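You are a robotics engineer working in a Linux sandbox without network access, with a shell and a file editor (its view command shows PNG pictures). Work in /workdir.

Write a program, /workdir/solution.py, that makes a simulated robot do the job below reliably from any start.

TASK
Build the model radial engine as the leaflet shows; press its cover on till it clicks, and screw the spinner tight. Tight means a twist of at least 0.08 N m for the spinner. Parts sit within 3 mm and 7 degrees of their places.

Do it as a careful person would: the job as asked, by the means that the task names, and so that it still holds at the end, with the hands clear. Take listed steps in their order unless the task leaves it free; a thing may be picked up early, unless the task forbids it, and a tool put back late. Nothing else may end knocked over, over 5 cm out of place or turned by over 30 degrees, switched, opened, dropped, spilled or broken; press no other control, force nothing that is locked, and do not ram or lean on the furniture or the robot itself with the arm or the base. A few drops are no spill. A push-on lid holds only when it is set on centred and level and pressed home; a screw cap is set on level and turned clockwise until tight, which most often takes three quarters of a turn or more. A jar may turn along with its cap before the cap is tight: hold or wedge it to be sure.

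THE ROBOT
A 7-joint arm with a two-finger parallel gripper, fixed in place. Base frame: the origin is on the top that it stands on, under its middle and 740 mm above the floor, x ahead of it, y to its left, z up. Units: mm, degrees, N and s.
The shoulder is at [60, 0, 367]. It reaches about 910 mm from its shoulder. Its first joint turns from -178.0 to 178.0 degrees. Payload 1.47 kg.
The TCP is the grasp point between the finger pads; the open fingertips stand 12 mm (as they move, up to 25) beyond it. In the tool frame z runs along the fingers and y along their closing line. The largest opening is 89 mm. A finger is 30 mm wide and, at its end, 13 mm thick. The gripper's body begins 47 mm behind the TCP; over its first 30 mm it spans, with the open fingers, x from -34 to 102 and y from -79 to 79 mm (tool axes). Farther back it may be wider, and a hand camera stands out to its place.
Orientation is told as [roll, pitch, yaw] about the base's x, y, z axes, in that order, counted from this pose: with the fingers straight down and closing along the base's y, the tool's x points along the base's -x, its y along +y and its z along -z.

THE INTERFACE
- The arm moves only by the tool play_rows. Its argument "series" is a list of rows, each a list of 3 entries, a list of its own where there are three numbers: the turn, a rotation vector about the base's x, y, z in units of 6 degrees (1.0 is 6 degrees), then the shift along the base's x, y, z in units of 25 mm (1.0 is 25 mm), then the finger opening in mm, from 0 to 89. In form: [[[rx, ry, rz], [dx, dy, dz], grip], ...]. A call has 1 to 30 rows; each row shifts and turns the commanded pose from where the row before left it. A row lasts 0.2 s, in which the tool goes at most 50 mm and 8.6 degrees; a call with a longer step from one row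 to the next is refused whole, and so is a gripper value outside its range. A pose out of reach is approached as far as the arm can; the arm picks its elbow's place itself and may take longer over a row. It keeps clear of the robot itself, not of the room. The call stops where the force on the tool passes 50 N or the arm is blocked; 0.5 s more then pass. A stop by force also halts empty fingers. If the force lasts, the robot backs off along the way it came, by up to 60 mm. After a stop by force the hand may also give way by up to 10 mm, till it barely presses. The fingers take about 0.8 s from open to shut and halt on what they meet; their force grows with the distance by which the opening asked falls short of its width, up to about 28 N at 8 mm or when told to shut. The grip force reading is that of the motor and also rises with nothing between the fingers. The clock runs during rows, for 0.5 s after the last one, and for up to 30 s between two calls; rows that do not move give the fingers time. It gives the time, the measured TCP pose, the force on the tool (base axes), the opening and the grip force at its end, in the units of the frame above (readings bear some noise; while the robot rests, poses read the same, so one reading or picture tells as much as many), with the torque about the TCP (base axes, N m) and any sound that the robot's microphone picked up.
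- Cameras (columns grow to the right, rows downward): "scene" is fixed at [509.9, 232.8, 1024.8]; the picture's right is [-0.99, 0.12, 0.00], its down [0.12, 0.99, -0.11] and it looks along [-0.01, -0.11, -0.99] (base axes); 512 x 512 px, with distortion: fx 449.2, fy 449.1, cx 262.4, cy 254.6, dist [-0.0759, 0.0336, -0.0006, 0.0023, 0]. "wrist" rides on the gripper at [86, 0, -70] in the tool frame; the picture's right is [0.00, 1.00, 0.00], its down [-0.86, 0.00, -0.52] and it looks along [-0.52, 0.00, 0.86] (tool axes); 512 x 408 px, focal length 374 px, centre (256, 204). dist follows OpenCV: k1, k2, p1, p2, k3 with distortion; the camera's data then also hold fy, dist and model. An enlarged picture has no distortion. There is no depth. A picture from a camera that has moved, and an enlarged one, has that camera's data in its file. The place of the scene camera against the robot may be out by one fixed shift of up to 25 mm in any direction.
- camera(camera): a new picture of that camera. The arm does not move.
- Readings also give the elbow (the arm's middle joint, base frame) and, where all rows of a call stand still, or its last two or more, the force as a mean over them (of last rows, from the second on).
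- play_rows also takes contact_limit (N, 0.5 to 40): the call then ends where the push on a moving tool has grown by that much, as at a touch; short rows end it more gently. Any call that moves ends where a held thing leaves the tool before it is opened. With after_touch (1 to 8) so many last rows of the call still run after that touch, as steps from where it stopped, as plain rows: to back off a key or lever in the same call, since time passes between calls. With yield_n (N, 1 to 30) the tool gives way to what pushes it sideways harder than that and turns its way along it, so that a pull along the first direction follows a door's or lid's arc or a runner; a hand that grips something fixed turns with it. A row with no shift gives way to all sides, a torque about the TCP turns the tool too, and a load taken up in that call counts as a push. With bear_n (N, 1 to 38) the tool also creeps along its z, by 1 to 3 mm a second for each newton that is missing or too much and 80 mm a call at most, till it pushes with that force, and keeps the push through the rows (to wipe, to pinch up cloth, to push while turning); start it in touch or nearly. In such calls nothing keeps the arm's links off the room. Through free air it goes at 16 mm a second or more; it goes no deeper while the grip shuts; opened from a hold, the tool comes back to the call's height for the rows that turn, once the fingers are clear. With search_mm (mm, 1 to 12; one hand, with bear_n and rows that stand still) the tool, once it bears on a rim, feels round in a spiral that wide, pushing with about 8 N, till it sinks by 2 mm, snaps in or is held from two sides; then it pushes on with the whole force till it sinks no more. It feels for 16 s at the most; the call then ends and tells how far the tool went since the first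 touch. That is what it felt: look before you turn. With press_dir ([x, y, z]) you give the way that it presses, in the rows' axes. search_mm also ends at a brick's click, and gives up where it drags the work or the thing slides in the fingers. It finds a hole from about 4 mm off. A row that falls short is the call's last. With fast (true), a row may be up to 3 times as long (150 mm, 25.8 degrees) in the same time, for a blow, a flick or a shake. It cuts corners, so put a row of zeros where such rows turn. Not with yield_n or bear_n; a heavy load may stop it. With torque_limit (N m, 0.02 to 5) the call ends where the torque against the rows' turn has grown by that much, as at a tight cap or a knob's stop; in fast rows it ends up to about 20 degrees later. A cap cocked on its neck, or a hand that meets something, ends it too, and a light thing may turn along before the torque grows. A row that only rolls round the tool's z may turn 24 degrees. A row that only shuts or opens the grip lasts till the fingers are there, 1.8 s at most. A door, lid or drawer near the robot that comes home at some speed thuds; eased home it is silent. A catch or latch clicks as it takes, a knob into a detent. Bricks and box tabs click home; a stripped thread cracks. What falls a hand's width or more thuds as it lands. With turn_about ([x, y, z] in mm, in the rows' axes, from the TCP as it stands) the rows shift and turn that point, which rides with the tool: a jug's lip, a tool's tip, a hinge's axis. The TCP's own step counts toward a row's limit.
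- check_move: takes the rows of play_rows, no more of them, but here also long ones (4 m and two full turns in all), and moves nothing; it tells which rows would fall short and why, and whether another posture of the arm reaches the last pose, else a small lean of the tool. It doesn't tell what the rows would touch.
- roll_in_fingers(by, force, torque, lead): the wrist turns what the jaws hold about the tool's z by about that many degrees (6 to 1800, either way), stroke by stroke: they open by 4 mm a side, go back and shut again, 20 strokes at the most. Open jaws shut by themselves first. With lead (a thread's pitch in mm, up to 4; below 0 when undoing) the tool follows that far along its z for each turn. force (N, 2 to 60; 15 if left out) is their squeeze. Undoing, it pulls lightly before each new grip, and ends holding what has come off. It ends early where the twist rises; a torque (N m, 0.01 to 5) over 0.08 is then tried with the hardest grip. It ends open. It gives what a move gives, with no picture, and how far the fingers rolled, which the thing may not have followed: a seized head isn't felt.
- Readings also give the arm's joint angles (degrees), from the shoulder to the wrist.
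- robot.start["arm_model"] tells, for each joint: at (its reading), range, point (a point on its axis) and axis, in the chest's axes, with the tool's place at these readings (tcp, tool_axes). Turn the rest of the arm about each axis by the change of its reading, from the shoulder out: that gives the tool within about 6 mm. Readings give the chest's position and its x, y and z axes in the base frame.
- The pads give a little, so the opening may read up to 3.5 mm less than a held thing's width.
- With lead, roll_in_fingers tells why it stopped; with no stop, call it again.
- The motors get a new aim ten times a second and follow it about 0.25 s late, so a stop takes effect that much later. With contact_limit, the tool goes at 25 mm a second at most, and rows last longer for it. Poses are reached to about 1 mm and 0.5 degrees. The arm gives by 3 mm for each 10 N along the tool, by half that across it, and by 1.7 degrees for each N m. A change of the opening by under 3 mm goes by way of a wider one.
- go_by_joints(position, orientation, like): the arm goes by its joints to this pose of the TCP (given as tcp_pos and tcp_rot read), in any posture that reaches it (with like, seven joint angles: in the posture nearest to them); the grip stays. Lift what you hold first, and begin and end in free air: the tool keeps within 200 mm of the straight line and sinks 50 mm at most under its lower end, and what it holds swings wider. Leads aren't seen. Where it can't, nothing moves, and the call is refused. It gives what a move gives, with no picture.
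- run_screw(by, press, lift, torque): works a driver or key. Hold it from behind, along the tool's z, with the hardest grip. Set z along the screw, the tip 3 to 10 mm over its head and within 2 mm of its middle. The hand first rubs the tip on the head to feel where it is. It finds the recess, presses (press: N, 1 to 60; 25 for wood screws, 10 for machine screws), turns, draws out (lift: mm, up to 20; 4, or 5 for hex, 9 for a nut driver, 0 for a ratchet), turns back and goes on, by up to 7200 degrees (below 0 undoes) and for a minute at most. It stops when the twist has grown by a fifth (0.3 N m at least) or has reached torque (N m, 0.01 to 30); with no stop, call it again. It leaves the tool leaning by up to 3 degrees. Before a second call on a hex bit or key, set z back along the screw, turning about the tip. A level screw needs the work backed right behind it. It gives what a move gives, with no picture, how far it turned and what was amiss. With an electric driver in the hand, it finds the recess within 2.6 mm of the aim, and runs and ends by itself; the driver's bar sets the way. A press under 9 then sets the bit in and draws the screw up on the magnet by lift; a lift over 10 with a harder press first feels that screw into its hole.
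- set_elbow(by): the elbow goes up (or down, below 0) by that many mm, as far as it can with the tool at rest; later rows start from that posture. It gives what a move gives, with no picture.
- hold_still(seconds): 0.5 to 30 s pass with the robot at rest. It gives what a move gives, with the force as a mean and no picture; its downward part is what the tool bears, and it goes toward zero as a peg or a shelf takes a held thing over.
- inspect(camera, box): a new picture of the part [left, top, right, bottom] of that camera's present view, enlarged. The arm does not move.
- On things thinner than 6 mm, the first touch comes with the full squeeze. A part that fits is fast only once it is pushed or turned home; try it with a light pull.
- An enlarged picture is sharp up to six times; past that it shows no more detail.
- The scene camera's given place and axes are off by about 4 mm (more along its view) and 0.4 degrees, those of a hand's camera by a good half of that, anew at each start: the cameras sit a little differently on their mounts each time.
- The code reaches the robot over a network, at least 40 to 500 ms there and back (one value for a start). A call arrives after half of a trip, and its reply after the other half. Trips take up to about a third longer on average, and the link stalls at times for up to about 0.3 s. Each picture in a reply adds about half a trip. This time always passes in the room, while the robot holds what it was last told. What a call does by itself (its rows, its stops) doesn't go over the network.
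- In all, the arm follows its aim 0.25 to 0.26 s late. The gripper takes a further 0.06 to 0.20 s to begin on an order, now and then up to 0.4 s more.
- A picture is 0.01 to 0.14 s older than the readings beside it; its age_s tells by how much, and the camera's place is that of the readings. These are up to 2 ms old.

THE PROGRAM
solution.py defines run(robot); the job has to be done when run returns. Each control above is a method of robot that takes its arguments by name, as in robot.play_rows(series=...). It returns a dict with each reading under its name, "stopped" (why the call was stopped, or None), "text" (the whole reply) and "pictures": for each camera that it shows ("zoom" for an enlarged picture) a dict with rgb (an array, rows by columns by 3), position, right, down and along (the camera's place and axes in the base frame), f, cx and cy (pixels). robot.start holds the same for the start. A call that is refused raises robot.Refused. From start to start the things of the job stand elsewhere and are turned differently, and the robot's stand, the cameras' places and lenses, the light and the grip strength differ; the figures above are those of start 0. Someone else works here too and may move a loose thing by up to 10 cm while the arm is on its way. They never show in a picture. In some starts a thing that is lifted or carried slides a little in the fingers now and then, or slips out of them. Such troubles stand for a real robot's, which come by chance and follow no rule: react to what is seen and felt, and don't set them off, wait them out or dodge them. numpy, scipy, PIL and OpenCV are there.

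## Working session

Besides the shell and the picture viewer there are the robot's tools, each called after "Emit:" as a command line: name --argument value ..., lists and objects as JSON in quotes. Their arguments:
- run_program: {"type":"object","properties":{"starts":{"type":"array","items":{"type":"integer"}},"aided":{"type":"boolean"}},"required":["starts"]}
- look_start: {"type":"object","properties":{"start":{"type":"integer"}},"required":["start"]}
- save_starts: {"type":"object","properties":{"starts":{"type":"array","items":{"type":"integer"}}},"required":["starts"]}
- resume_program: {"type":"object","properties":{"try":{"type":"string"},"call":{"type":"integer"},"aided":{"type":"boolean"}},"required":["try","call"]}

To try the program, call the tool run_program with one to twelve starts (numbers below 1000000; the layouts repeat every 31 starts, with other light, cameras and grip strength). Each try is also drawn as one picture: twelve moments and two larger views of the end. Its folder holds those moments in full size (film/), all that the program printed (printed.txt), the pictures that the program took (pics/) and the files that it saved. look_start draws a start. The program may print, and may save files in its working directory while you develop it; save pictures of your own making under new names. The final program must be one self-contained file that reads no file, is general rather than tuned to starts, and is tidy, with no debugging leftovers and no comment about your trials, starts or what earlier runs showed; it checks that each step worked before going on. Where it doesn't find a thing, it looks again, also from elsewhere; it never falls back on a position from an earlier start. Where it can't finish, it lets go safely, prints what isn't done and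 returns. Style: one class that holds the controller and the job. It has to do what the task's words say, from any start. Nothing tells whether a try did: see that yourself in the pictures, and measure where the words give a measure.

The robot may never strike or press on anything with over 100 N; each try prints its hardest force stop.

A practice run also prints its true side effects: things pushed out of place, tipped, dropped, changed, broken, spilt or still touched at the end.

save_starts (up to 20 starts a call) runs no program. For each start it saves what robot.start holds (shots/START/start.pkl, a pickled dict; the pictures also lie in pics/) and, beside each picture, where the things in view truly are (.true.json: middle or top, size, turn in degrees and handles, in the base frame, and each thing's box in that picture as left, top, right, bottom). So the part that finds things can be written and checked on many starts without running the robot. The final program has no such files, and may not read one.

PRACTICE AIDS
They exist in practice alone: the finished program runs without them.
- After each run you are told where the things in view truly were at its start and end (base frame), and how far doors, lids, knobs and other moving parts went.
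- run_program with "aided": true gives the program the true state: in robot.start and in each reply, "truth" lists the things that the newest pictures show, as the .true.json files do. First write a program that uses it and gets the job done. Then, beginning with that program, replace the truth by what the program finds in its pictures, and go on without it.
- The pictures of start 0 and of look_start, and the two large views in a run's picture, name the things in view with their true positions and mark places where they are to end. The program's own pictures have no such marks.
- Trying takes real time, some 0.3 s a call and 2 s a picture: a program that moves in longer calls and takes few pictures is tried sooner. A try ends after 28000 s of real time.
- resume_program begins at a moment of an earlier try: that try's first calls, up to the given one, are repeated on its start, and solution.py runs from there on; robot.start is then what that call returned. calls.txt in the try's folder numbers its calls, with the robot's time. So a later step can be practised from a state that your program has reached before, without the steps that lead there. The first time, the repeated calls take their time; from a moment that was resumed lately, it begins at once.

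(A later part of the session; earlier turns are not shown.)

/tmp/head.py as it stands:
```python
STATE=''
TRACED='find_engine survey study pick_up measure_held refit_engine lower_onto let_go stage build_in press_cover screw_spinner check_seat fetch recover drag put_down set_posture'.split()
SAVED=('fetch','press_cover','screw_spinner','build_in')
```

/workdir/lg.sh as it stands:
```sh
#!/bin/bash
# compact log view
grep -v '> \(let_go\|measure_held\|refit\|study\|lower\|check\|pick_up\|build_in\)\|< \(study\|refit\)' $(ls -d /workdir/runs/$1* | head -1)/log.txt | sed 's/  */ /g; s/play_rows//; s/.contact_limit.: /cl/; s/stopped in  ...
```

```bash
cd /workdir && for s in 69 72; do echo == $s; ./lg.sh 028_start$s 210 | grep -v '> survey\|; \|find_eng\|go_by\|set_posture' | cut -c1-210 | head -42; done
```

```text
== 69
[18 34.1] [469.25 69.83 10.] yaw -89.8 tilt 0.0 [0.21 -0.28 2.26 0.03 -0.14 0.01]
[36 82.9] locate cylinder [177.17 -24.16 10.69] yaw 157.0 tilt 0.3 m 0.32 off [-0.37 0.47 1.07] sunk -0.55 green 0.07
[36 82.9] plan plan cylinder stage cost 5.8 (1.8) w19.9 o11 [122. -12. 40. 8. 40. 169.] [499. -7. 43. -4. 31. 187.] tcp [-2.4 0. 29.7] t0.6
[39 89.0] fit go_in 1 d [0.13 0.06 -0.03] [-0.04 -0.09 0.1] m 0.31
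[39 89.0] fit go_in 3 d [0.03 -0. -0.] [-0.12 0.02 0.04] m 0.31
[43 98.7] picked w 19.8 [-44 14 24 157 -4 50 8]
[43 98.7] > stage 
[45 101.4]  13 {} | stopped in row 6: the held thing left th p [357.9, -58.7, 88.1] F [0.3, 0.8, -0.5] w 10.4 
[45 101.4] > recover
[66 152.5] locate cylinder [149.21 198.49 0.04] yaw -93.8 tilt 0.1 m 0.39 off [0.23 0.18 0.14] sunk -0.04 green 0.0
[66 152.5] NOTE no more plans_for cylinder [149.21 198.49 0.04] yaw -93.8 tilt 0.1 t0.3
[66 152.5] NOTE no more skewed_plans cylinder [149.21 198.49 0.04] yaw -93.8 tilt 0.1 t1.0
[66 152.5] NOTE no more drag_plans cylinder [149.21 198.49 0.04] yaw -93.8 tilt 0.1 t0.1
[66 152.5] > recover
[84 202.5] locate cylinder [153.25 75.38 0.71] yaw 85.9 tilt 2.2 m 0.27 off [-0.15 0.85 0.27] sunk -0.51 green 0.01
[84 202.5] NOTE no more plans_for cylinder [153.25 75.38 0.71] yaw 85.9 tilt 2.2 t0.3
[84 202.5] NOTE no more skewed_plans cylinder [153.25 75.38 0.71] yaw 85.9 tilt 2.2 t0.9
[84 202.5] NOTE no more drag_plans cylinder [153.25 75.38 0.71] yaw 85.9 tilt 2.2 t0.1
[84 202.5] > recover
== 72
[18 27.6] [470.23 170.11 10.] yaw -89.9 tilt 0.0 [0.68 0.97 3.32 -0.24 -0.2 0.18]
[36 69.0] locate propeller [174.36 67.9 9.89] yaw 89.6 tilt 0.6 m 0.66 off [0.19 0.23 0.34] sunk 0.16 green 0.0
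[36 69.0] NOTE no more plans_for propeller [174.36 67.9 9.89] yaw 89.6 tilt 0.6 t0.1
[36 69.0] NOTE no more skewed_plans propeller [174.36 67.9 9.89] yaw 89.6 tilt 0.6 t0.2
[36 69.0] plan propeller DRAG [69.28 -40. 0.] [135. 29. 47. 9. 39. 166.]
[38 74.3] > drag propeller 
[39 74.3] fit go_in 1 d [-0.37 0.11 0.09] [-0.06 0.48 -0.01] m 0.50
[39 74.3] fit go_in 3 d [0.08 0.08 0.24] [-0.04 0.29 0.03] m 0.60
[42 79.8]  2 {} | p [180.3, 65.3, 49.1] F [0.3, -0.4, 8.4] w 0.1 
[43 80.8]  27 {cl7} | STOP2 p [180.6, 65.3, 49.1] F [0.1, 1.6, 7.8] w 0.1 
[50 88.2] locate propeller [174.65 66.78 10.1] yaw 89.5 tilt 0.6 m 0.66 off [-0.01 -1.11 0.21] sunk -0.06 green 0.0
```

```bash
cd /workdir && ls && wc -l src/*.py && cat mk.sh mkd.py
```

```text
an.py
base.py
cal0.py
dbg.py
dbg1.py
dev.py
e1.py
e2.py
lg.sh
m1.py
m2.py
main1.py
main2.py
main3.py
mk.sh
mkd.py
pics
runs
shots
solution.py
src
start0
t1.py
t2.py
t3.py
t4.py
t5.py
t6.py
t7.py
t8.py
t9.py
tile.py
  155 src/a_geom.py
   92 src/b_kit.py
  225 src/c_vision.py
  135 src/d_hand.py
  192 src/e_find.py
  254 src/f_grasp.py
  524 src/m_job.py
 1577 total
#!/bin/bash
python3 - "$@" <<'P'
import sys,glob
parts=[open(f).read().strip('\n') for f in sorted(glob.glob('/workdir/src/[a-y]_*.py'))+sys.argv[1:]]
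out=''
for p in parts:
    out+=('' if not out else '\n\n' if p.startswith('    ') else '\n\n\n')+p
open('/workdir/solution.py','w').write(out+'\n')
P
python3 -c "compile(open('/workdir/solution.py').read(),'s','exec')"; wc -l /workdir/solution.py
"""mkd.py main_file [state.pkl]: debug build"""
import sys,base64,subprocess
st=base64.b64encode(open(sys.argv[2],'rb').read()).decode() if len(sys.argv)>2 else ''
open('/tmp/head.py','w').write(f"STATE={st!r}\nTRACED='find_engine survey study pick_up measure_held refit_engine lower_onto let_go stage build_in press_cover screw_spinner check_seat fetch recover drag put_down set_posture'.split()\nSAVED=('fetch','press_cover','screw_spinner','build_in')\n")
subprocess.run(['/workdir/mk.sh','/tmp/head.py',sys.argv[1],'/workdir/dbg.py'])
```

```bash
cd /workdir && cat src/a_geom.py src/b_kit.py
```

```text
import functools
import itertools
from types import SimpleNamespace as Record

import cv2
import numpy as np
from scipy import ndimage
from scipy.spatial import ConvexHull, cKDTree
from scipy.spatial.transform import Rotation

# ---------------------------------------------------------------- poses (4 x 4; mm, degrees)

X, Y, Z = np.eye(3)


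def unit(v):
    v = np.asarray(v, float)
    return v / np.maximum(np.linalg.norm(v, axis=-1, keepdims=True), 1e-12)


def shift(x, y=None, z=None):
    pose = np.eye(4)
    pose[:3, 3] = x if y is None else (x, y, z)
    return pose


def turn(rotvec, about=(0, 0, 0)):
    pose = np.eye(4)
    pose[:3, :3] = Rotation.from_rotvec(np.asarray(rotvec, float), degrees=True).as_matrix()
    pose[:3, 3] = about - pose[:3, :3] @ about
    return pose


def inverse(pose):
    out = np.eye(4)
    out[:3, :3] = pose[:3, :3].T
    out[:3, 3] = -pose[:3, :3].T @ pose[:3, 3]
    return out


def apply(pose, points):
    return np.asarray(points, float) @ pose[:3, :3].T + pose[:3, 3]


def rotvec_between(a, b):
    """The turn, about the base axes, that takes pose a to pose b."""
    return Rotation.from_matrix(b[:3, :3] @ a[:3, :3].T).as_rotvec(degrees=True)


def swing(a, b):
    """The least turn that takes direction a to direction b."""
    axis = np.cross(a, b)
    return unit(axis) * np.degrees(np.arctan2(np.linalg.norm(axis), np.dot(a, b)))


def angle(a, b):
    return float(np.degrees(np.arccos(np.clip(np.dot(unit(a), unit(b)), -1, 1))))


def wrap(degrees, period=360.0):
    return (degrees + period / 2) % period - period / 2


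def heading(v):
    return float(np.degrees(np.arctan2(v[1], v[0])))


def level(degrees):
    return np.array([np.cos(np.radians(degrees)), np.sin(np.radians(degrees)), 0.0])


def distance(a, b):
    return float(np.linalg.norm(np.asarray(a, float) - b))


# ---------------------------------------------------------------- shapes


def convex(points):
    """A convex solid as (corners, outward triangles)."""
    points = np.asarray(points, float)
    hull = ConvexHull(points)
    faces = hull.simplices.copy()
    a, b, c = points[faces].transpose(1, 0, 2)
    inward = np.sum(np.cross(b - a, c - a) * hull.equations[:, :3], axis=1) < 0
    faces[inward] = faces[inward, ::-1]
    return points, faces


def block(xs, ys, zs, bevel=0.0):
    corners = np.array(list(itertools.product(xs, ys, zs)), float)
    if not bevel:
        return convex(corners)
    inward = np.sign(corners.mean(0) - corners) * bevel
    return convex(np.vstack([corners + inward * (1 - axis) for axis in np.eye(3)]))


def loft(sections):
    """A solid through a closed run of closed sections that have the same number of corners."""
    sections = np.asarray(sections, float)
    rings, sides = sections.shape[:2]
    i, k = np.meshgrid(np.arange(rings), np.arange(sides), indexing="ij")
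    a, b, c, d = (((i + di) % rings * sides + (k + dk) % sides).ravel()
                  for di, dk in ((0, 0), (0, 1), (1, 1), (1, 0)))
    return sections.reshape(-1, 3), np.vstack([np.c_[a, b, c], np.c_[a, c, d]])


def lathe(profile, sides=48):
    """A solid turned about z; its profile of (radius, z) runs up the outside and down the inside."""
    ring = np.array([level(360 * k / sides) for k in range(sides)])
    return loft([ring * max(r, 1e-3) + Z * z for r, z in profile])


def rod(start, end, radius, sides=16):
    start, end = np.asarray(start, float), np.asarray(end, float)
    ring = apply(turn(swing(Z, unit(end - start))), [level(360 * k / sides) * radius for k in range(sides)])
    return convex(np.vstack([ring + start, ring + end]))


def moved(pose, solid):
    return apply(pose, solid[0]), solid[1]


def shape(solids, spacing=2.0, crease=28.0):
    """Triangles of the solids, and sample points on their edges with the two faces' normals."""
    triangles, points, tangents, normals = [], [], [], []
    for corners, faces in solids:
        tri = corners[faces]
        cross = np.cross(tri[:, 1] - tri[:, 0], tri[:, 2] - tri[:, 0])
        triangles.append(tri[np.linalg.norm(cross, axis=1) > 0.02])
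        ends = np.sort(np.vstack([faces[:, [0, 1]], faces[:, [1, 2]], faces[:, [2, 0]]]), axis=1)
        order = np.lexsort(ends.T)
        pairs = unit(cross)[order % len(faces)].reshape(-1, 2, 3)
        for (a, b), pair in zip(corners[ends[order][::2]], pairs):
            length = distance(a, b)
            if length > 0.2 and pair[0] @ pair[1] < 0.9999:
                n = int(length / spacing + 0.83) or 1
                points += [a + (b - a) * (k + 0.5) / n for k in range(n)]
                tangents += [(b - a) / length] * n
                normals += [pair] * n
    normals = np.array(normals)
    sharp = np.sum(normals[:, 0] * normals[:, 1], axis=1) < np.cos(np.radians(crease))
    return Record(triangles=np.vstack(triangles), points=np.array(points), tangents=np.array(tangents),
                  normals=normals, sharp=sharp)


def joined(placed):
    """One shape out of several (pose, shape) pairs."""
    return Record(triangles=np.vstack([apply(pose, m.triangles) for pose, m in placed]),
                  points=np.vstack([apply(pose, m.points) for pose, m in placed]),
                  tangents=np.vstack([m.tangents @ pose[:3, :3].T for pose, m in placed]),
                  normals=np.vstack([m.normals @ pose[:3, :3].T for pose, m in placed]),
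                  sharp=np.concatenate([m.sharp for _, m in placed]))


# ---------------------------------------------------------------- the kit
# The engine's frame lies on the mat under the shaft; its x points through the slot that faces the leaflet.

MAT_TOP = 10.0
MAT_X, MAT_Y = (-134.7, 176.2), (-298.0, 298.3)
PLINTH_TOP, SLOT_FLOOR, CASE_TOP, SHAFT_TOP = 16.0, 34.0, 56.0, 116.0
COVER_TOP, PIN_TOP, PIN_CIRCLE = 65.5, 77.9, 17.6
ORDER = (["exhaust ring"] + ["cylinder"] * 7 + ["cover", "ignition ring"] + ["small gear"] * 3
         + ["large gear", "housing", "propeller", "hub plate", "spinner"])
SEAT_HEIGHT = {"exhaust ring": PLINTH_TOP, "cylinder": 35.1, "cover": CASE_TOP, "ignition ring": 58.1, "small gear": COVER_TOP,
               "large gear": COVER_TOP, "housing": COVER_TOP, "propeller": 88.7, "hub plate": 99.6, "spinner": 103.7}
ENTRY_HEIGHT = {"exhaust ring": CASE_TOP, "cylinder": CASE_TOP, "ignition ring": COVER_TOP, "small gear": PIN_TOP}


def crankcase_solids():
    slope = np.tan(np.pi / 7)
    sevenths = [turn(Z * 360 * k / 7) for k in range(7)]
    core = ((23.0, SLOT_FLOOR), (23.0, CASE_TOP - 1.3), (21.85, CASE_TOP))
    posts = [convex([(x, side * y, z) for z, b in ((SLOT_FLOOR, 0), (CASE_TOP - 1.25, 0), (CASE_TOP - 0.25, 1.2))
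                     for x, y in ((27 + b, 6.4 + b), (33, 6.4 + b), (33, 33 * slope), (27 + b, (27 + b) * slope))])
             for side in (1, -1)]
    return [block((-54.6, 54.6), (-54.6, 54.6), (6.5, PLINTH_TOP)),
            lathe([(0, PLINTH_TOP), (36.6, PLINTH_TOP), (36.6, SLOT_FLOOR), (0, SLOT_FLOOR)]),
            convex([apply(t, (r, r * slope, z)) for t in sevenths for r, z in core]),
            lathe([(0, CASE_TOP), (4, CASE_TOP), (4, SHAFT_TOP - 1), (3, SHAFT_TOP), (0, SHAFT_TOP)], 24),
            *[moved(t, post) for t in sevenths for post in posts]]


def cylinder_solids():
    """Its x runs from the T-shaped foot to the rocker boxes, which are on top."""
    foot = convex([(x, side * (9 - b), z) for x in (-27, -23.8) for side in (1, -1) for z, b in ((0, 1), (1, 0), (19.2, 0))])
    solids = [foot, block((-23.8, -16.8), (-6, 6), (3.8, 15.7)), block((-16.8, -14.5), (-10.95, 10.95), (0, 19.3)),
              rod((-14.5, 0, 10), (9.7, 0, 10), 9.95, 24), rod((9.7, 0, 10), (18.6, 0, 10), 9.95, 24)]
    for side in (1, -1):
        solids += [block((19.8, 27.4), (side * 2.0, side * 9.5), (10.2, 21.2), 1.0),
                   rod((-14.5, side * 4.0, 20.2), (19.8, side * 6.2, 20.2), 0.7, 6)]
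    return solids


def propeller_solids():
    stations = [(11, 0.01, 0), (11, 5.9, -0.3), (30, 9.2, 2.9), (62, 11.2, 2.5), (92, 7.2, 1.1), (100, 3, 0.5), (100, 0.01, 0)]
    blade = loft([[(x, w, 5.8 + rise), (x, 0, 5.8 + w / 9), (x, -w, 5.8 - rise), (x, 0, 5.8 - w / 9)] for x, w, rise in stations])
    return [tube(4.4, 11.95, 10.9), blade, moved(turn(Z * 180), blade)]


def tube(bore, radius, height, sides=48):
    return lathe([(bore, 0), (radius, 0), (radius, height), (bore, height)], sides)


def gear(bore, radius):
    """Its faces show the teeth's mean radius, its flanks their tips."""
    return lathe([(bore, 0), (radius, 0), (radius + 0.7, 1.6), (radius + 0.7, 8.4), (radius, 10), (bore, 10)], 36)


def kit_part(name, solids, period, cue, match, tilt, rests=(), crease=28.0, raised=0.0):
    """period: the turn about z after which the part looks the same (0 for a round one); cue: how it shows; match: the least
    that its edges match a picture of it; tilt: how far it may lean on the mat's edge; rests: turns to its other ways of lying; raised: it lies on rails."""
    corners = np.vstack([solid[0] for solid in solids])
    radius = np.linalg.norm(corners[:, :2], axis=1).max()
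    spacing = np.clip(radius / 18, 1.0, 2.0)
    middle, foot = Z * corners[:, 2].max() / 2, np.abs(corners[corners[:, 2] < 0.5, 1]).max()
    model = shape(solids, spacing, crease)
    return Record(name=name, period=period, cue=cue, match=match, tilt=tilt, raised=raised, radius=radius, middle=middle,
                  topple=0.6 * np.degrees(np.arctan2(foot, middle[2])), rests=[np.eye(4)] + [turn(rest) for rest in rests],
                  turns=np.array([turn(Z * yaw) for yaw in range(0, 360, period or 15)]),
                  model=model, rough=shape(solids, 2 * spacing, crease), grasps=grasps_of(name, model))


def build_kit():
    exhaust = [tube(37.7, 45.85, 11.7, 64)] + [block((s * 44, s * 67.8), (-6, 6), (0, 12), 1.0) for s in (1, -1)]
    ignition = [lathe([(30.5, 0), (38, 0), (38, 8.2), (33.6, 8.2), (33.6, 1.1), (30.5, 1.1)], 64)]
    ignition += [block((s * 37.3, s * 53.7), (-6.2, 6.2), (0, 11.6), 0.6) for s in (1, -1)]
    cover = [lathe([(4.4, 0), (35.5, 0), (35.5, 2.1), (29.85, 2.1), (29.85, 9.5), (4.4, 9.5)], 64)]
    pin = lathe([(0, 9.5), (2.55, 9.5), (2.55, 21.1), (1.8, 21.9), (0, 21.9)], 16)
    cover += [moved(shift(level(120 * k) * PIN_CIRCLE), pin) for k in range(3)]
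    housing = lathe([(4.35, 0), (29.4, 0), (29.4, 13.8), (26.5, 17.7), (22.6, 19.7), (13, 22), (4.35, 23.2)], 64)
    spinner = lathe([(0, 0), (12.85, 0), (13.1, 13.2), (10, 21.6), (4.2, 27), (0, 27.1)])
    parts = [kit_part("exhaust ring", exhaust, 180, "warm", 0.3, 12), kit_part("ignition ring", ignition, 180, "warm", 0.3, 16),
             kit_part("propeller", propeller_solids(), 180, "warm", 0.4, 8), kit_part("housing", [housing], 0, "blue", 0.25, 20, crease=40),
             kit_part("spinner", [spinner], 0, "red", 0.3, 40, [Y * 90], crease=60), kit_part("cover", cover, 120, "pale", 0.3, 16),
             kit_part("cylinder", cylinder_solids(), 360, "busy", 0.22, 36, [X * 90, X * -90]),
             kit_part("hub plate", [tube(4.6, 12.9, 4.1)], 0, "solid", 0.4, 24, raised=7.0),
             kit_part("large gear", [gear(4.4, 9.15)], 0, "solid", 0.3, 60, [Y * 90]),
             kit_part("small gear", [gear(2.86, 6.76)], 0, "busy", 0.3, 60, [Y * 90])]
    return {part.name: part for part in parts}


MAT = shape([block(MAT_X, MAT_Y, (-MAT_TOP, 0))], 5.0)
FRAME = shape([block((-62, 62), (-62, 62), (0, 6.5))], 5.0)
RAILS = shape([block((127, 143), (-4, 16), (0, 6.8))], 5.0)
LEAFLET_HALF, LEAFLET_TOP = 214.0, 240.0
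LEAFLET = shape([block((x, x + 6), (-LEAFLET_HALF, LEAFLET_HALF), (0, x + 8)) for x in np.arange(0, LEAFLET_TOP, 6)], 50.0)
```

```bash
cd /workdir && cat src/d_hand.py src/f_grasp.py
```

```text
# ---------------------------------------------------------------- the arm, the hand and the room they need

SHOULDER = np.array([60.0, 0.0, 367.0])
FINGERS_DOWN = np.diag([-1.0, 1.0, -1.0, 1.0])
STAND_X, STAND_Y, STAND_Z, PEDESTAL = (-127.0, 157.0), (-127.0, 227.0), (53.0, 107.0), 138.0
STAND = shape([block(STAND_X, STAND_Y, STAND_Z), rod(0 * Z, STAND_Z[0] * Z, PEDESTAL - 12, 24)], 50.0)
FULL_OPENING, RELEASE, LIFT = 89.0, 5.0, 14.0


def pose_of(position, orientation):
    pose = shift(position)
    pose[:3, :3] = Rotation.from_euler("xyz", orientation, degrees=True).as_matrix()
    return pose @ FINGERS_DOWN


def camera_pose(picture):
    view = make_view({**picture, "rgb": np.zeros((2, 2, 3))})
    pose = shift(view.eye)
    pose[:3, :3] = view.axes.T
    return pose


def polar(hands):
    """Radius, bearing and height round the first joint; sideways and inward lean; spin (180: camera outward)."""
    offset, x, z = hands[..., :3, 3] - SHOULDER, hands[..., :3, 0], hands[..., :3, 2]
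    bearing = np.arctan2(offset[..., 1], offset[..., 0])
    lean, way = np.degrees(np.arccos(np.clip(-z[..., 2], -1, 1))), np.arctan2(z[..., 1], z[..., 0]) - bearing
    back = -x - (z - Z) * x[..., 2:] / np.maximum(1 - z[..., 2:], 1e-6)
    spin = np.degrees(np.arctan2(back[..., 1], back[..., 0]) - bearing) % 360
    return np.stack([np.hypot(offset[..., 0], offset[..., 1]), np.degrees(bearing), hands[..., 2, 3],
                     lean * np.sin(way), -lean * np.cos(way), spin], -1)


def from_polar(q):
    place = SHOULDER * (1, 1, 0) + level(q[1]) * q[0] + Z * q[2]
    return shift(place) @ turn(Z * q[1]) @ turn((q[3], q[4], 0)) @ turn(Z * q[5]) @ FINGERS_DOWN


def wrist_of(hands):
    """The wrist's centre, which lies off the tool's axis in the plane of the arm."""
    z = hands[..., :3, 2]
    flange = hands[..., :3, 3] - 247 * z
    return flange - 76 * unit(np.cross(z, np.cross(Z, flange - SHOULDER)))


def strain(hands):
    """How awkward poses are for the arm; infinite where they are out of reach."""
    _, bearing, _, sideways, inward, spin = np.moveaxis(polar(hands), -1, 0)
    wrist = wrist_of(hands) - SHOULDER
    stretch = np.linalg.norm(wrist, axis=-1)
    ahead = wrist[..., 0] * np.cos(np.radians(bearing)) + wrist[..., 1] * np.sin(np.radians(bearing))
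    spare = 168 - abs(spin - 180) - abs(sideways) * np.interp(stretch, (200, 450), (1.6, 0.4))
    cost = (np.maximum(np.maximum(stretch - 590, 210 - stretch), 0) / 25 + np.maximum(40 - spare, 0) / 25 + abs(spin - 180) / 400
            + (sideways / 20) ** 2 + (inward / 45) ** 2)
    return np.where((140 < stretch) & (stretch < 642) & (ahead > 90) & (spare > 0) & (abs(sideways) < 48), cost, np.inf)


def fingertip(opening):
    """How far the fingertips stand beyond the TCP; the fingers swing on a linkage."""
    return 25.4 - 50.5 + np.sqrt(50.5 ** 2 - (opening / 2 - 10) ** 2)


def skin(xs, ys, zs, spacing):
    """Points on the faces of a box."""
    axes = [np.linspace(a, b, int(abs(b - a) / spacing) + 2) for a, b in (xs, ys, zs)]
    grid = np.stack(np.meshgrid(*axes, indexing="ij"), -1)
    outer = np.ones(grid.shape[:3], bool)
    outer[1:-1, 1:-1, 1:-1] = False
    return grid[outer]


@functools.lru_cache(maxsize=None)
def hand_points(width, opening):
    """The room that the hand takes while it shuts from opening to width, in the tool's frame; fingertips first."""
    tip = max(fingertip(width), fingertip(opening))
    half = np.vstack([skin((-15, 15), (width / 2 + 1, opening / 2 + 13), (tip - 9, tip), 4),
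                      skin((-15, 15), (width / 2 + 1, opening / 2 + 14), (tip - 38, tip - 14), 7),
                      skin((-15, 15), (width / 2, opening / 2 + 24), (tip - 48, tip - 43), 8),
                      skin((-15, 15), (opening / 2, min(opening / 2 + 34, 80)), (-47, min(tip - 53, -35)), 9),
                      skin((-9, 9), (50, 81), (-90, -45), 9), skin((-29, 29), (0, 52), (-55, -47), 8),
                      skin((-36, 36), (0, 52), (-150, -77), 16), skin((-57, -32), (0, 25), (-120, -80), 9),
                      skin((36, 80), (0, 7), (-125, -88), 9),
                      apply(shift(86, 0, -70) @ turn(Y * -31), skin((-19, 15), (0, 17), (-28, 2), 7))])
    half = half[np.argsort(-half[:, 2], kind="stable")]
    rings = [level(a) * r + Z * z for a in range(0, 360, 30) for r, z in ((52, -165), (45, -200), (45, -240), (45, -290))]
    return np.vstack([np.stack([half, half * (1, -1, 1)], 1).reshape(-1, 3), rings]).astype(np.float32)


def finger_faces(hand, opening):
    """Triangles round both fingers, a little oversize: what they hide from the camera."""
    tip = fingertip(opening) + 0.6
    fingers = [block((-15.8, 15.8), (s * (opening / 2 - 0.4), s * (opening / 2 + 30)), (-47, tip)) for s in (1, -1)]
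    return apply(hand, np.vstack([corners[faces] for corners, faces in fingers]))


def height_map(placed):
    """The heights of some (pose, shape) pairs, in cells of 1 mm round the base."""
    heights = np.zeros((2000, 2000), np.float32)
    triangles = np.vstack([apply(pose, model.triangles) for pose, model in placed])
    triangles = triangles[np.cross(triangles[:, 1] - triangles[:, 0], triangles[:, 2] - triangles[:, 0])[:, 2] > 0.01]
    for corners in triangles[np.argsort(triangles[:, :, 2].max(1))]:
        cv2.fillConvexPoly(heights, np.rint((corners[:, :2] + 1000) * 8).astype(np.int32), float(corners[:, 2].max()), shift=3)
    return heights


def widened(heights, by):
    return cv2.dilate(heights, cv2.getStructuringElement(cv2.MORPH_ELLIPSE, (2 * by + 1,) * 2))


def clearance(heights, points, overhang=False):
    """The least height of the points over the map and the robot's stand, whose plate overhangs its foot."""
    x, y, z = np.moveaxis(points, -1, 0)
    column, row = (np.clip(v + 1000.5, 0, 1999).astype(np.int32) for v in (x, y))
    stand = (x > STAND_X[0]) & (x < STAND_X[1]) & (y > STAND_Y[0]) & (y < STAND_Y[1])
    if overhang:
        stand &= (z > STAND_Z[0]) | (x * x + y * y < PEDESTAL ** 2)
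    return np.min(z - np.maximum(heights[row, column], stand * np.float32(STAND_Z[1])), axis=-1)


def spread(poses, points):
    """The points as each of the poses carries them."""
    poses = np.asarray(poses, np.float32)
    return np.asarray(points, np.float32) @ np.swapaxes(poses[..., :3, :3], -1, -2) + poses[..., None, :3, 3]


def hand_clearance(heights, hands, points, overhang=False):
    underside = np.array([level(a) * r - Z * d for a in range(0, 360, 30) for r, d in ((25, 62), (50, 55), (75, 30))])
    return np.minimum(clearance(heights, spread(hands, points), overhang), clearance(heights, wrist_of(hands)[..., None, :] + underside))


def line(start, end, step, turn_step=7.0):
    """Poses along the straight way from start (left out) to end."""
    spin = rotvec_between(start, end)
    count = int(max(distance(start[:3, 3], end[:3, 3]) / step, np.linalg.norm(spin) / turn_step)) + 1
    return [nudged(start, np.r_[end[:3, 3] - start[:3, 3], spin] * (k + 1) / count) for k in range(count)]
# ---------------------------------------------------------------- choosing grasps


def pinch(centre, yaws, width, depths, cost=0.0, offsets=(0, -5, 5, -9, 9), roll=0):
    """Ways to pinch a part at centre, along its y turned by each yaw. depths: how far the fingertips may reach past
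    centre, best first; offsets: where centre may lie across the pads."""
    return [Record(frame=shift(centre) @ turn(Z * yaw) @ turn(X * roll), width=width, depths=depths, offsets=offsets, cost=cost)
            for yaw in yaws]


def pinches_of(name):
    """The pinches of a part, leaving out those that its symmetry repeats."""
    both = (0, 180)

    def wall(outside, height, width, depths, offsets=(0,)):
        return [p for a in range(0, 180, 15)
                for p in pinch(level(a) * (outside - width / 2) + Z * height, (a - 90, a + 90), width, depths, 1.0, offsets)]

    def toothed(width):
        faces = [p for roll in (90, -90) for p in pinch(Z * 5, (0,), 10.0, (width / 2 - 2, 2), 1.0, roll=roll)]
        return pinch(Z * 5, (0,), width, (3.3, 1.8, 0.7, -0.4), offsets=(0, -5, 5, -9, 9, -12, 12)) + faces

    if name == "exhaust ring":
        return (pinch((57, 0, 6), both, 12.0, (4.3, 2.8, 1.3), 0.0, (-6, 6, -9, 9, 0)) + wall(45.85, 6, 11.3, (4.3, 2.8, 1.3))
                + wall(45.85, 7, 9.8, (4, 2.5), (-11, 11, -12.5, 12.5)))
    if name == "ignition ring":
        return (pinch(Z * 4, range(-50, 51, 10), 76.0, (2.6, 1.4, 0.4), offsets=(0, -5, 5, -9, 9, -12, 12))
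                + pinch((47, 0, 6), both, 12.4, (4.3, 2.8, 1.3), 0.8, (-8, 8, -11, 11)) + wall(38, 4.5, 9.2, (2.6, 1.4))
                + wall(38, 5.5, 5.6, (3, 2), (-12, 12, -13, 13)))
    if name == "cylinder":
        barrel = [p for yaw, cost in ((0, 0.0), (180, 0.4)) for p in pinch((5, 0, 10), (yaw,), 19.9, (7, 5.5, 4, 2.5), cost, (0, -3, 3, -7, 7))]
        return (barrel + pinch((16, 0, 11), both, 19.9, (5, 2.5), 2.0, (-9, 9))
                + pinch((-15.6, 0, 13), both, 21.9, (8, 5), 3.0, (0, -6, 6, -10, 10))
                + pinch((0.2, 0, 13), (90, 270), 54.4, (10, 7, 4, 1), 1.0, (0, -4, 4, -8, 8))
                + [p for roll in (90, -90) for p in pinch((5, 0, 10.5), both, 21.0, (7, 4, 2), 1.5, (0, -5, 5, -9, 9), roll)])
    if name == "cover":
        return (pinch(Z * 6, range(0, 120, 15), 59.7, (2.7, 1.5, 0.3))
                + pinch((PIN_CIRCLE, 0, 17), range(0, 360, 30), 5.1, (5, 3), 2.0, (0, -9, 9)))
    if name == "housing":
        return pinch(Z * 7, (0,), 58.8, (4.5, 3, 1.5, 0))
    if name == "propeller":
        return pinch(Z * 5.5, (0, -12, 12), 23.9, (3.8, 2.3, 0.8))
    if name == "hub plate":
        return pinch(Z * 2, (0,), 25.8, (3.6, 2.4, 1.2))
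    if name == "spinner":
        return pinch(Z * 7, (0,), 25.9, (5.3, 3.8, 2.3))
    return toothed(14.1 if name == "small gear" else 18.9)


def grasps_of(name, model):
    """A part's grasps in which the fingers meet it only at the pinch: the hand's pose in the part's frame, the width
    between the pads, and a cost."""
    found = []
    pitches = np.array([turn(Y * pitch) @ FINGERS_DOWN for pitch in range(0, 360, 10)])
    for way in pinches_of(name):
        for (rank, depth), (order, offset) in itertools.product(enumerate(way.depths), enumerate(way.offsets)):
            poses = way.frame @ pitches @ shift(-offset, 0, depth - fingertip(way.width))
            x, y, z = np.moveaxis(spread(np.linalg.inv(poses), model.points), -1, 0)
            fouling = (abs(x) < 16) & (z < fingertip(way.width) + 0.8) & (abs(abs(y) - way.width / 2 - 9.7) < 9.2)
            fouling |= (abs(x) < 30) & (z < -44)
            found += [(pose, way.width, way.cost + 0.25 * rank + 0.3 * ((order + 1) // 2)) for pose in poses[~fouling.any(1)]]
    poses, widths, costs = map(np.array, zip(*found))
    return Record(poses=poses, widths=widths, costs=costs)


def margin_maps(heights):
    return [widened(heights, by) for by in (1, 3, 6)]


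def squeeze_cost(maps, hands, width, gap, overhang=False):
    """How hemmed in the hand is, with its fingers opened by gap; infinite where it would touch something."""
    points = hand_points(round(width), round(min(width + gap, FULL_OPENING)))
    cost = np.where(clearance(maps[0], spread(hands, points[:240]), overhang) < 0.7, np.inf, 0.0)
    for heights, extra in zip(maps, (np.inf, 1.2, 0.3)):
        open_ = np.nonzero(cost < np.inf)[0]
        cost[open_] += np.where(hand_clearance(heights, hands[open_], points, overhang) < 0.7, extra, 0.0)
    return cost


def can_approach(part, pose, pick, room):
    """Gives the pick a place where the hand waits before it goes in along its fingers: clear of the robot's stand,
    also with the part. False if there is none."""
    shutting = hand_points(round(pick.width), round(pick.opening))
    points = np.vstack([shutting, apply(inverse(pick.hand) @ pose, part.rough.points)]) if pick.width else shutting
    for back, pick.lift in itertools.product((45, 70, 95, 120, 30), (LIFT, 6, 2)):
        pick.hover = shift(Z * pick.lift) @ pick.hand @ shift(-Z * back)
        way = np.array(line(pick.hand @ shift(-Z * 8), pick.hover, 10) + [shift(Z * pick.lift) @ pick.hand])
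        if (strain(pick.hover) < np.inf and hand_clearance(room.all[2], pick.hover, points) > 3
                and hand_clearance(room.rest[0], way, shutting, True).min() > 0):
            return True
    return False


def picks(part, pose, room):
    """The grasps that the arm can take on a lying part, about cheapest first."""
    grasps = part.grasps
    hands = (pose @ part.turns[:, None] @ grasps.poses).reshape(-1, 4, 4)
    index = np.nonzero((hands[:, 2, 2] < -0.4) & (abs(hands[:, 2, 1]) < 0.6))[0]
    least = grasps.costs[index % len(grasps.costs)] + strain(hands[index])
    order = np.argsort(least)[:np.isfinite(least).sum()]
    for first in range(0, len(order), 60):
        batch, bound = index[order[first:first + 60]], least[order[first:first + 60]]
        styles, found = batch % len(grasps.costs), []
        for width in np.unique(grasps.widths[styles]):
            same = np.nonzero(grasps.widths[styles] == width)[0]
            squeeze = np.array([squeeze_cost(room.rest, hands[batch[same]], width, gap, True) + extra for gap, extra in ((11, 0), (6, 0.6), (3.5, 1.5))])
            found += [Record(style=styles[k], grasp=grasps.poses[styles[k]], hand=hands[batch[k]], width=width, least=bound[0],
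                             opening=min(width + (11, 6, 3.5)[costs.argmin()], FULL_OPENING), cost=bound[k] + costs.min())
                      for k, costs in zip(same, squeeze.T) if costs.min() < np.inf]
        yield from sorted(found, key=lambda pick: pick.cost)


def best_berth(berths, costs, pick, maps, bound=np.inf):
    """The best of these poses for letting go of a part that is held as in pick, if it costs less than bound."""
    hands, best = berths @ pick.grasp, (bound, None)
    least = costs + strain(hands) + np.where(strain(shift(Z * 70) @ hands) < np.inf, 0, np.inf)
    order = np.argsort(least)
    for first in range(0, len(order), 24):
        batch = order[first:first + 24]
        batch = batch[least[batch] < best[0]]
        if not len(batch):
            break
        total = least[batch] + squeeze_cost(maps, hands[batch], pick.width, RELEASE)
        if total.min() < best[0]:
            best = (total.min(), berths[batch[total.argmin()]])
    return best if best[1] is not None else (np.inf, None)


def direct_plans(part, pose, seats, room):
    """Ways to take a lying part straight to one of its seats, the best first."""
    plans = []
    for pick in picks(part, pose, room) if pose[2, 2] > 0.3 else ():
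        plans.sort(key=lambda plan: plan.cost)
        while plans and plans[0].cost <= pick.least + 0.2:
            yield plans.pop(0)
        if pick.style not in room.seating:
            room.seating[pick.style] = best_berth(seats.poses, seats.costs, pick, room.rest)
        cost, seat = room.seating[pick.style]
        if seat is not None:
            plans.append(Record(pick=pick, berth=seat, action="seat", cost=pick.cost + 2 * cost))
    yield from sorted(plans, key=lambda plan: plan.cost)


def free_spots(part, heights, mat):
    """A few well separated places on the mat with most room round them, at an easy reach."""
    cells = apply(mat, PLAN[::4, ::4])
    column, row = np.moveaxis(np.clip(np.rint(cells[..., :2]).astype(int) + 1000, 0, 1999), -1, 0)
    room = 4 * ndimage.distance_transform_edt(heights[row, column] < MAT_TOP + 1)
    reach = np.linalg.norm((cells - SHOULDER)[..., :2], axis=2)
    score = np.minimum(room - part.radius, 45) - 0.15 * np.maximum(abs(reach - 480) - 120, 0)
    score[(room < 12) | (off_mat(PLAN[::4, ::4]) > -min(part.radius, 35) - 15)] = -np.inf
    found = []
    while len(found) < 5 and score.max() > -np.inf:
        found.append(cells[np.unravel_index(score.argmax(), score.shape)])
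        score[np.linalg.norm(cells - found[-1], axis=2) < 70] = -np.inf
    return found


def staging_poses(part, rest, room, mat):
    """Poses (with a cost) in which a part lies on the mat in the way of rest, clear of everything."""
    lying = shift(-apply(rest, part.middle)) @ rest
    lying = shift(-Z * apply(lying, part.model.points)[:, 2].min()) @ lying
    places = free_spots(part, room.rest[0], mat)
    poses = np.array([shift(place) @ turn(Z * yaw) @ lying for place in places for yaw in range(0, 360, 15)]).reshape(-1, 4, 4)
    free = clearance(room.rest[2], spread(poses, part.rough.points)) > -0.5
    return poses[free], np.repeat(np.arange(len(places)) * 0.15, 24)[free]


def lyings_of(part, pose, room, mat):
    """The ways of lying on the mat that a part can be turned to from pose: (rest, its lean, poses, costs)."""
    leans = [(rest, angle(rest[:3, 2], Z)) for rest in part.rests]
    return [(rest, lean, *staging_poses(part, rest, room, mat)) for rest, lean in leans if lean < min(angle(pose[:3, 2], Z) + 40, 100)]


def set_downs(part, pick, lyings, room, bound=np.inf):
    """Ways to set a held part down in the open. It may be let go tilted as long as it falls the right way."""
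    axis = pick.grasp[:3, 1]
    for rest, lean, poses, costs in lyings:
        if abs((rest[:3, :3] @ axis)[2]) > 0.15 or not len(poses):
            continue
        for tilt in np.arange(-3, 4) / 3 * (part.topple if lean < 1 else 10):
            tilted = turn(axis * tilt, part.middle)
            if (rest @ tilted @ pick.grasp)[2, 2] < -0.4:
                rise = apply(rest, part.model.points)[:, 2].min() - apply(rest @ tilted, part.model.points)[:, 2].min()
                extra = pick.cost + 3 + lean / 15 + (tilt / 20) ** 2
                cost, berth = best_berth(shift(Z * rise) @ poses @ tilted, costs + extra, pick, room.rest, bound)
                if berth is not None:
                    bound = min(bound, cost + 0.5)
                    yield Record(pick=pick, berth=berth, action="stage", cost=cost, settled=shift(-Z * rise) @ berth @ inverse(tilted))


def staging_plans(part, pose, seats, room, mat):
    """Ways to move a part into the open and nearer to upright, rated with the grasp that can follow."""
    lyings, plans, tried, bound = lyings_of(part, pose, room, mat), [], set(), np.inf
    for pick in picks(part, pose, room):
        if pick.least + 3 > bound:
            break
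        if pick.style not in tried and can_approach(part, pose, pick, room):
            tried.add(pick.style)
            plans += set_downs(part, pick, lyings, room, bound)
            bound = min([plan.cost + (0.5 if len(tried) > 8 else 3) for plan in plans] + [np.inf])
    plans = sorted(plans, key=lambda plan: plan.cost)
    for rank, plan in enumerate(plans):
        sequel = next(direct_plans(part, plan.settled, seats, room), None) if rank < 6 else None
        plan.cost += 6 if sequel is None else min(sequel.cost, 6)
    return plans


def plans_for(part, pose, seats, room, mat):
    """Ways to handle a lying part, the best first: straight to a seat, or by way of a better place on the mat."""
    direct = (plan for plan in direct_plans(part, pose, seats, room) if can_approach(part, pose, plan.pick, room))
    plan = next(direct, None)
    while plan is not None and plan.cost < 4:
        yield plan
        plan = next(direct, None)
    late = [plan] + list(itertools.islice(direct, 8)) if plan is not None else []
    yield from sorted(late + staging_plans(part, pose, seats, room, mat), key=lambda entry: entry.cost)


def skewed_plans(part, pose, seats, room, mat):
    """Ways to take a part askew, so that it turns as the fingers close, and to set it down in the open."""
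    for skew in (12, -12, 24, -24, 36, -36):
        for plan in staging_plans(part, turn(Z * skew, apply(pose, part.middle)) @ pose, seats, room, mat):
            pick = plan.pick
            x, y, z = apply(inverse(pick.hand) @ pose, part.model.points).T
            pick.opening = 5 + 2 * np.max(abs(y[(abs(x) < 17) & (z < fingertip(pick.width))]), initial=pick.width / 2)
            if pick.opening < FULL_OPENING and squeeze_cost(room.rest, pick.hand[None], pick.width, pick.opening - pick.width, True) < np.inf:
                yield plan


def drag_plans(part, pose, seats, room, mat):
    """Ways to draw a part, with the shut fingers pressed on its top, to where it can be taken."""
    points, middle = apply(pose, part.rough.points), apply(pose, part.middle)
    moves = []
    for length, way in itertools.product((25, 50, 80), range(0, 360, 30)):
        step = level(way) * length
        if (clearance(room.rest[1], points + np.linspace(step / 5, step, 12)[:, None], True).min() > -1.5
                and off_mat(apply(inverse(mat), middle + step)) < max(off_mat(apply(inverse(mat), middle)), -12)):
            pick = next(picks(part, shift(step) @ pose, room), None)
            moves += [(pick.cost + length / 40, step)] if pick is not None else []
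    top = points[points[:, 2] > points[:, 2].max() - 4]
    top = top[np.argsort(np.linalg.norm(top - middle, axis=1))][::max(len(top) // 25, 1)]
    edges = [turn(Z * way) @ turn(Y * lean) @ FINGERS_DOWN @ shift(15 * np.sign(lean), 0, -fingertip(0))
             for way in range(0, 360, 15) for lean in range(-60, 61, 10)]
    hands = np.array([shift(point) @ edge for point in top for edge in edges])
    costs = strain(hands) + np.repeat(np.linalg.norm(top - middle, axis=1) / 10, len(edges))
    for _, step in sorted(moves, key=lambda move: move[0])[:3]:
        order = np.argsort(costs)[:np.isfinite(costs).sum()]
        for hand in hands[order[hand_clearance(room.all[0], shift(Z * 3) @ hands[order], hand_points(0, 0)[::7], True) > 0]]:
            pick, way = Record(hand=hand, width=0.0, opening=0.0), np.array(line(hand, shift(step) @ hand, 8) + [hand])
            if (strain(way).max() < np.inf and hand_clearance(room.rest[1], way, hand_points(0, 0), True).min() > 0
                    and can_approach(part, pose, pick, room)):
                yield Record(pick=pick, action="drag", step=step)
                break
```

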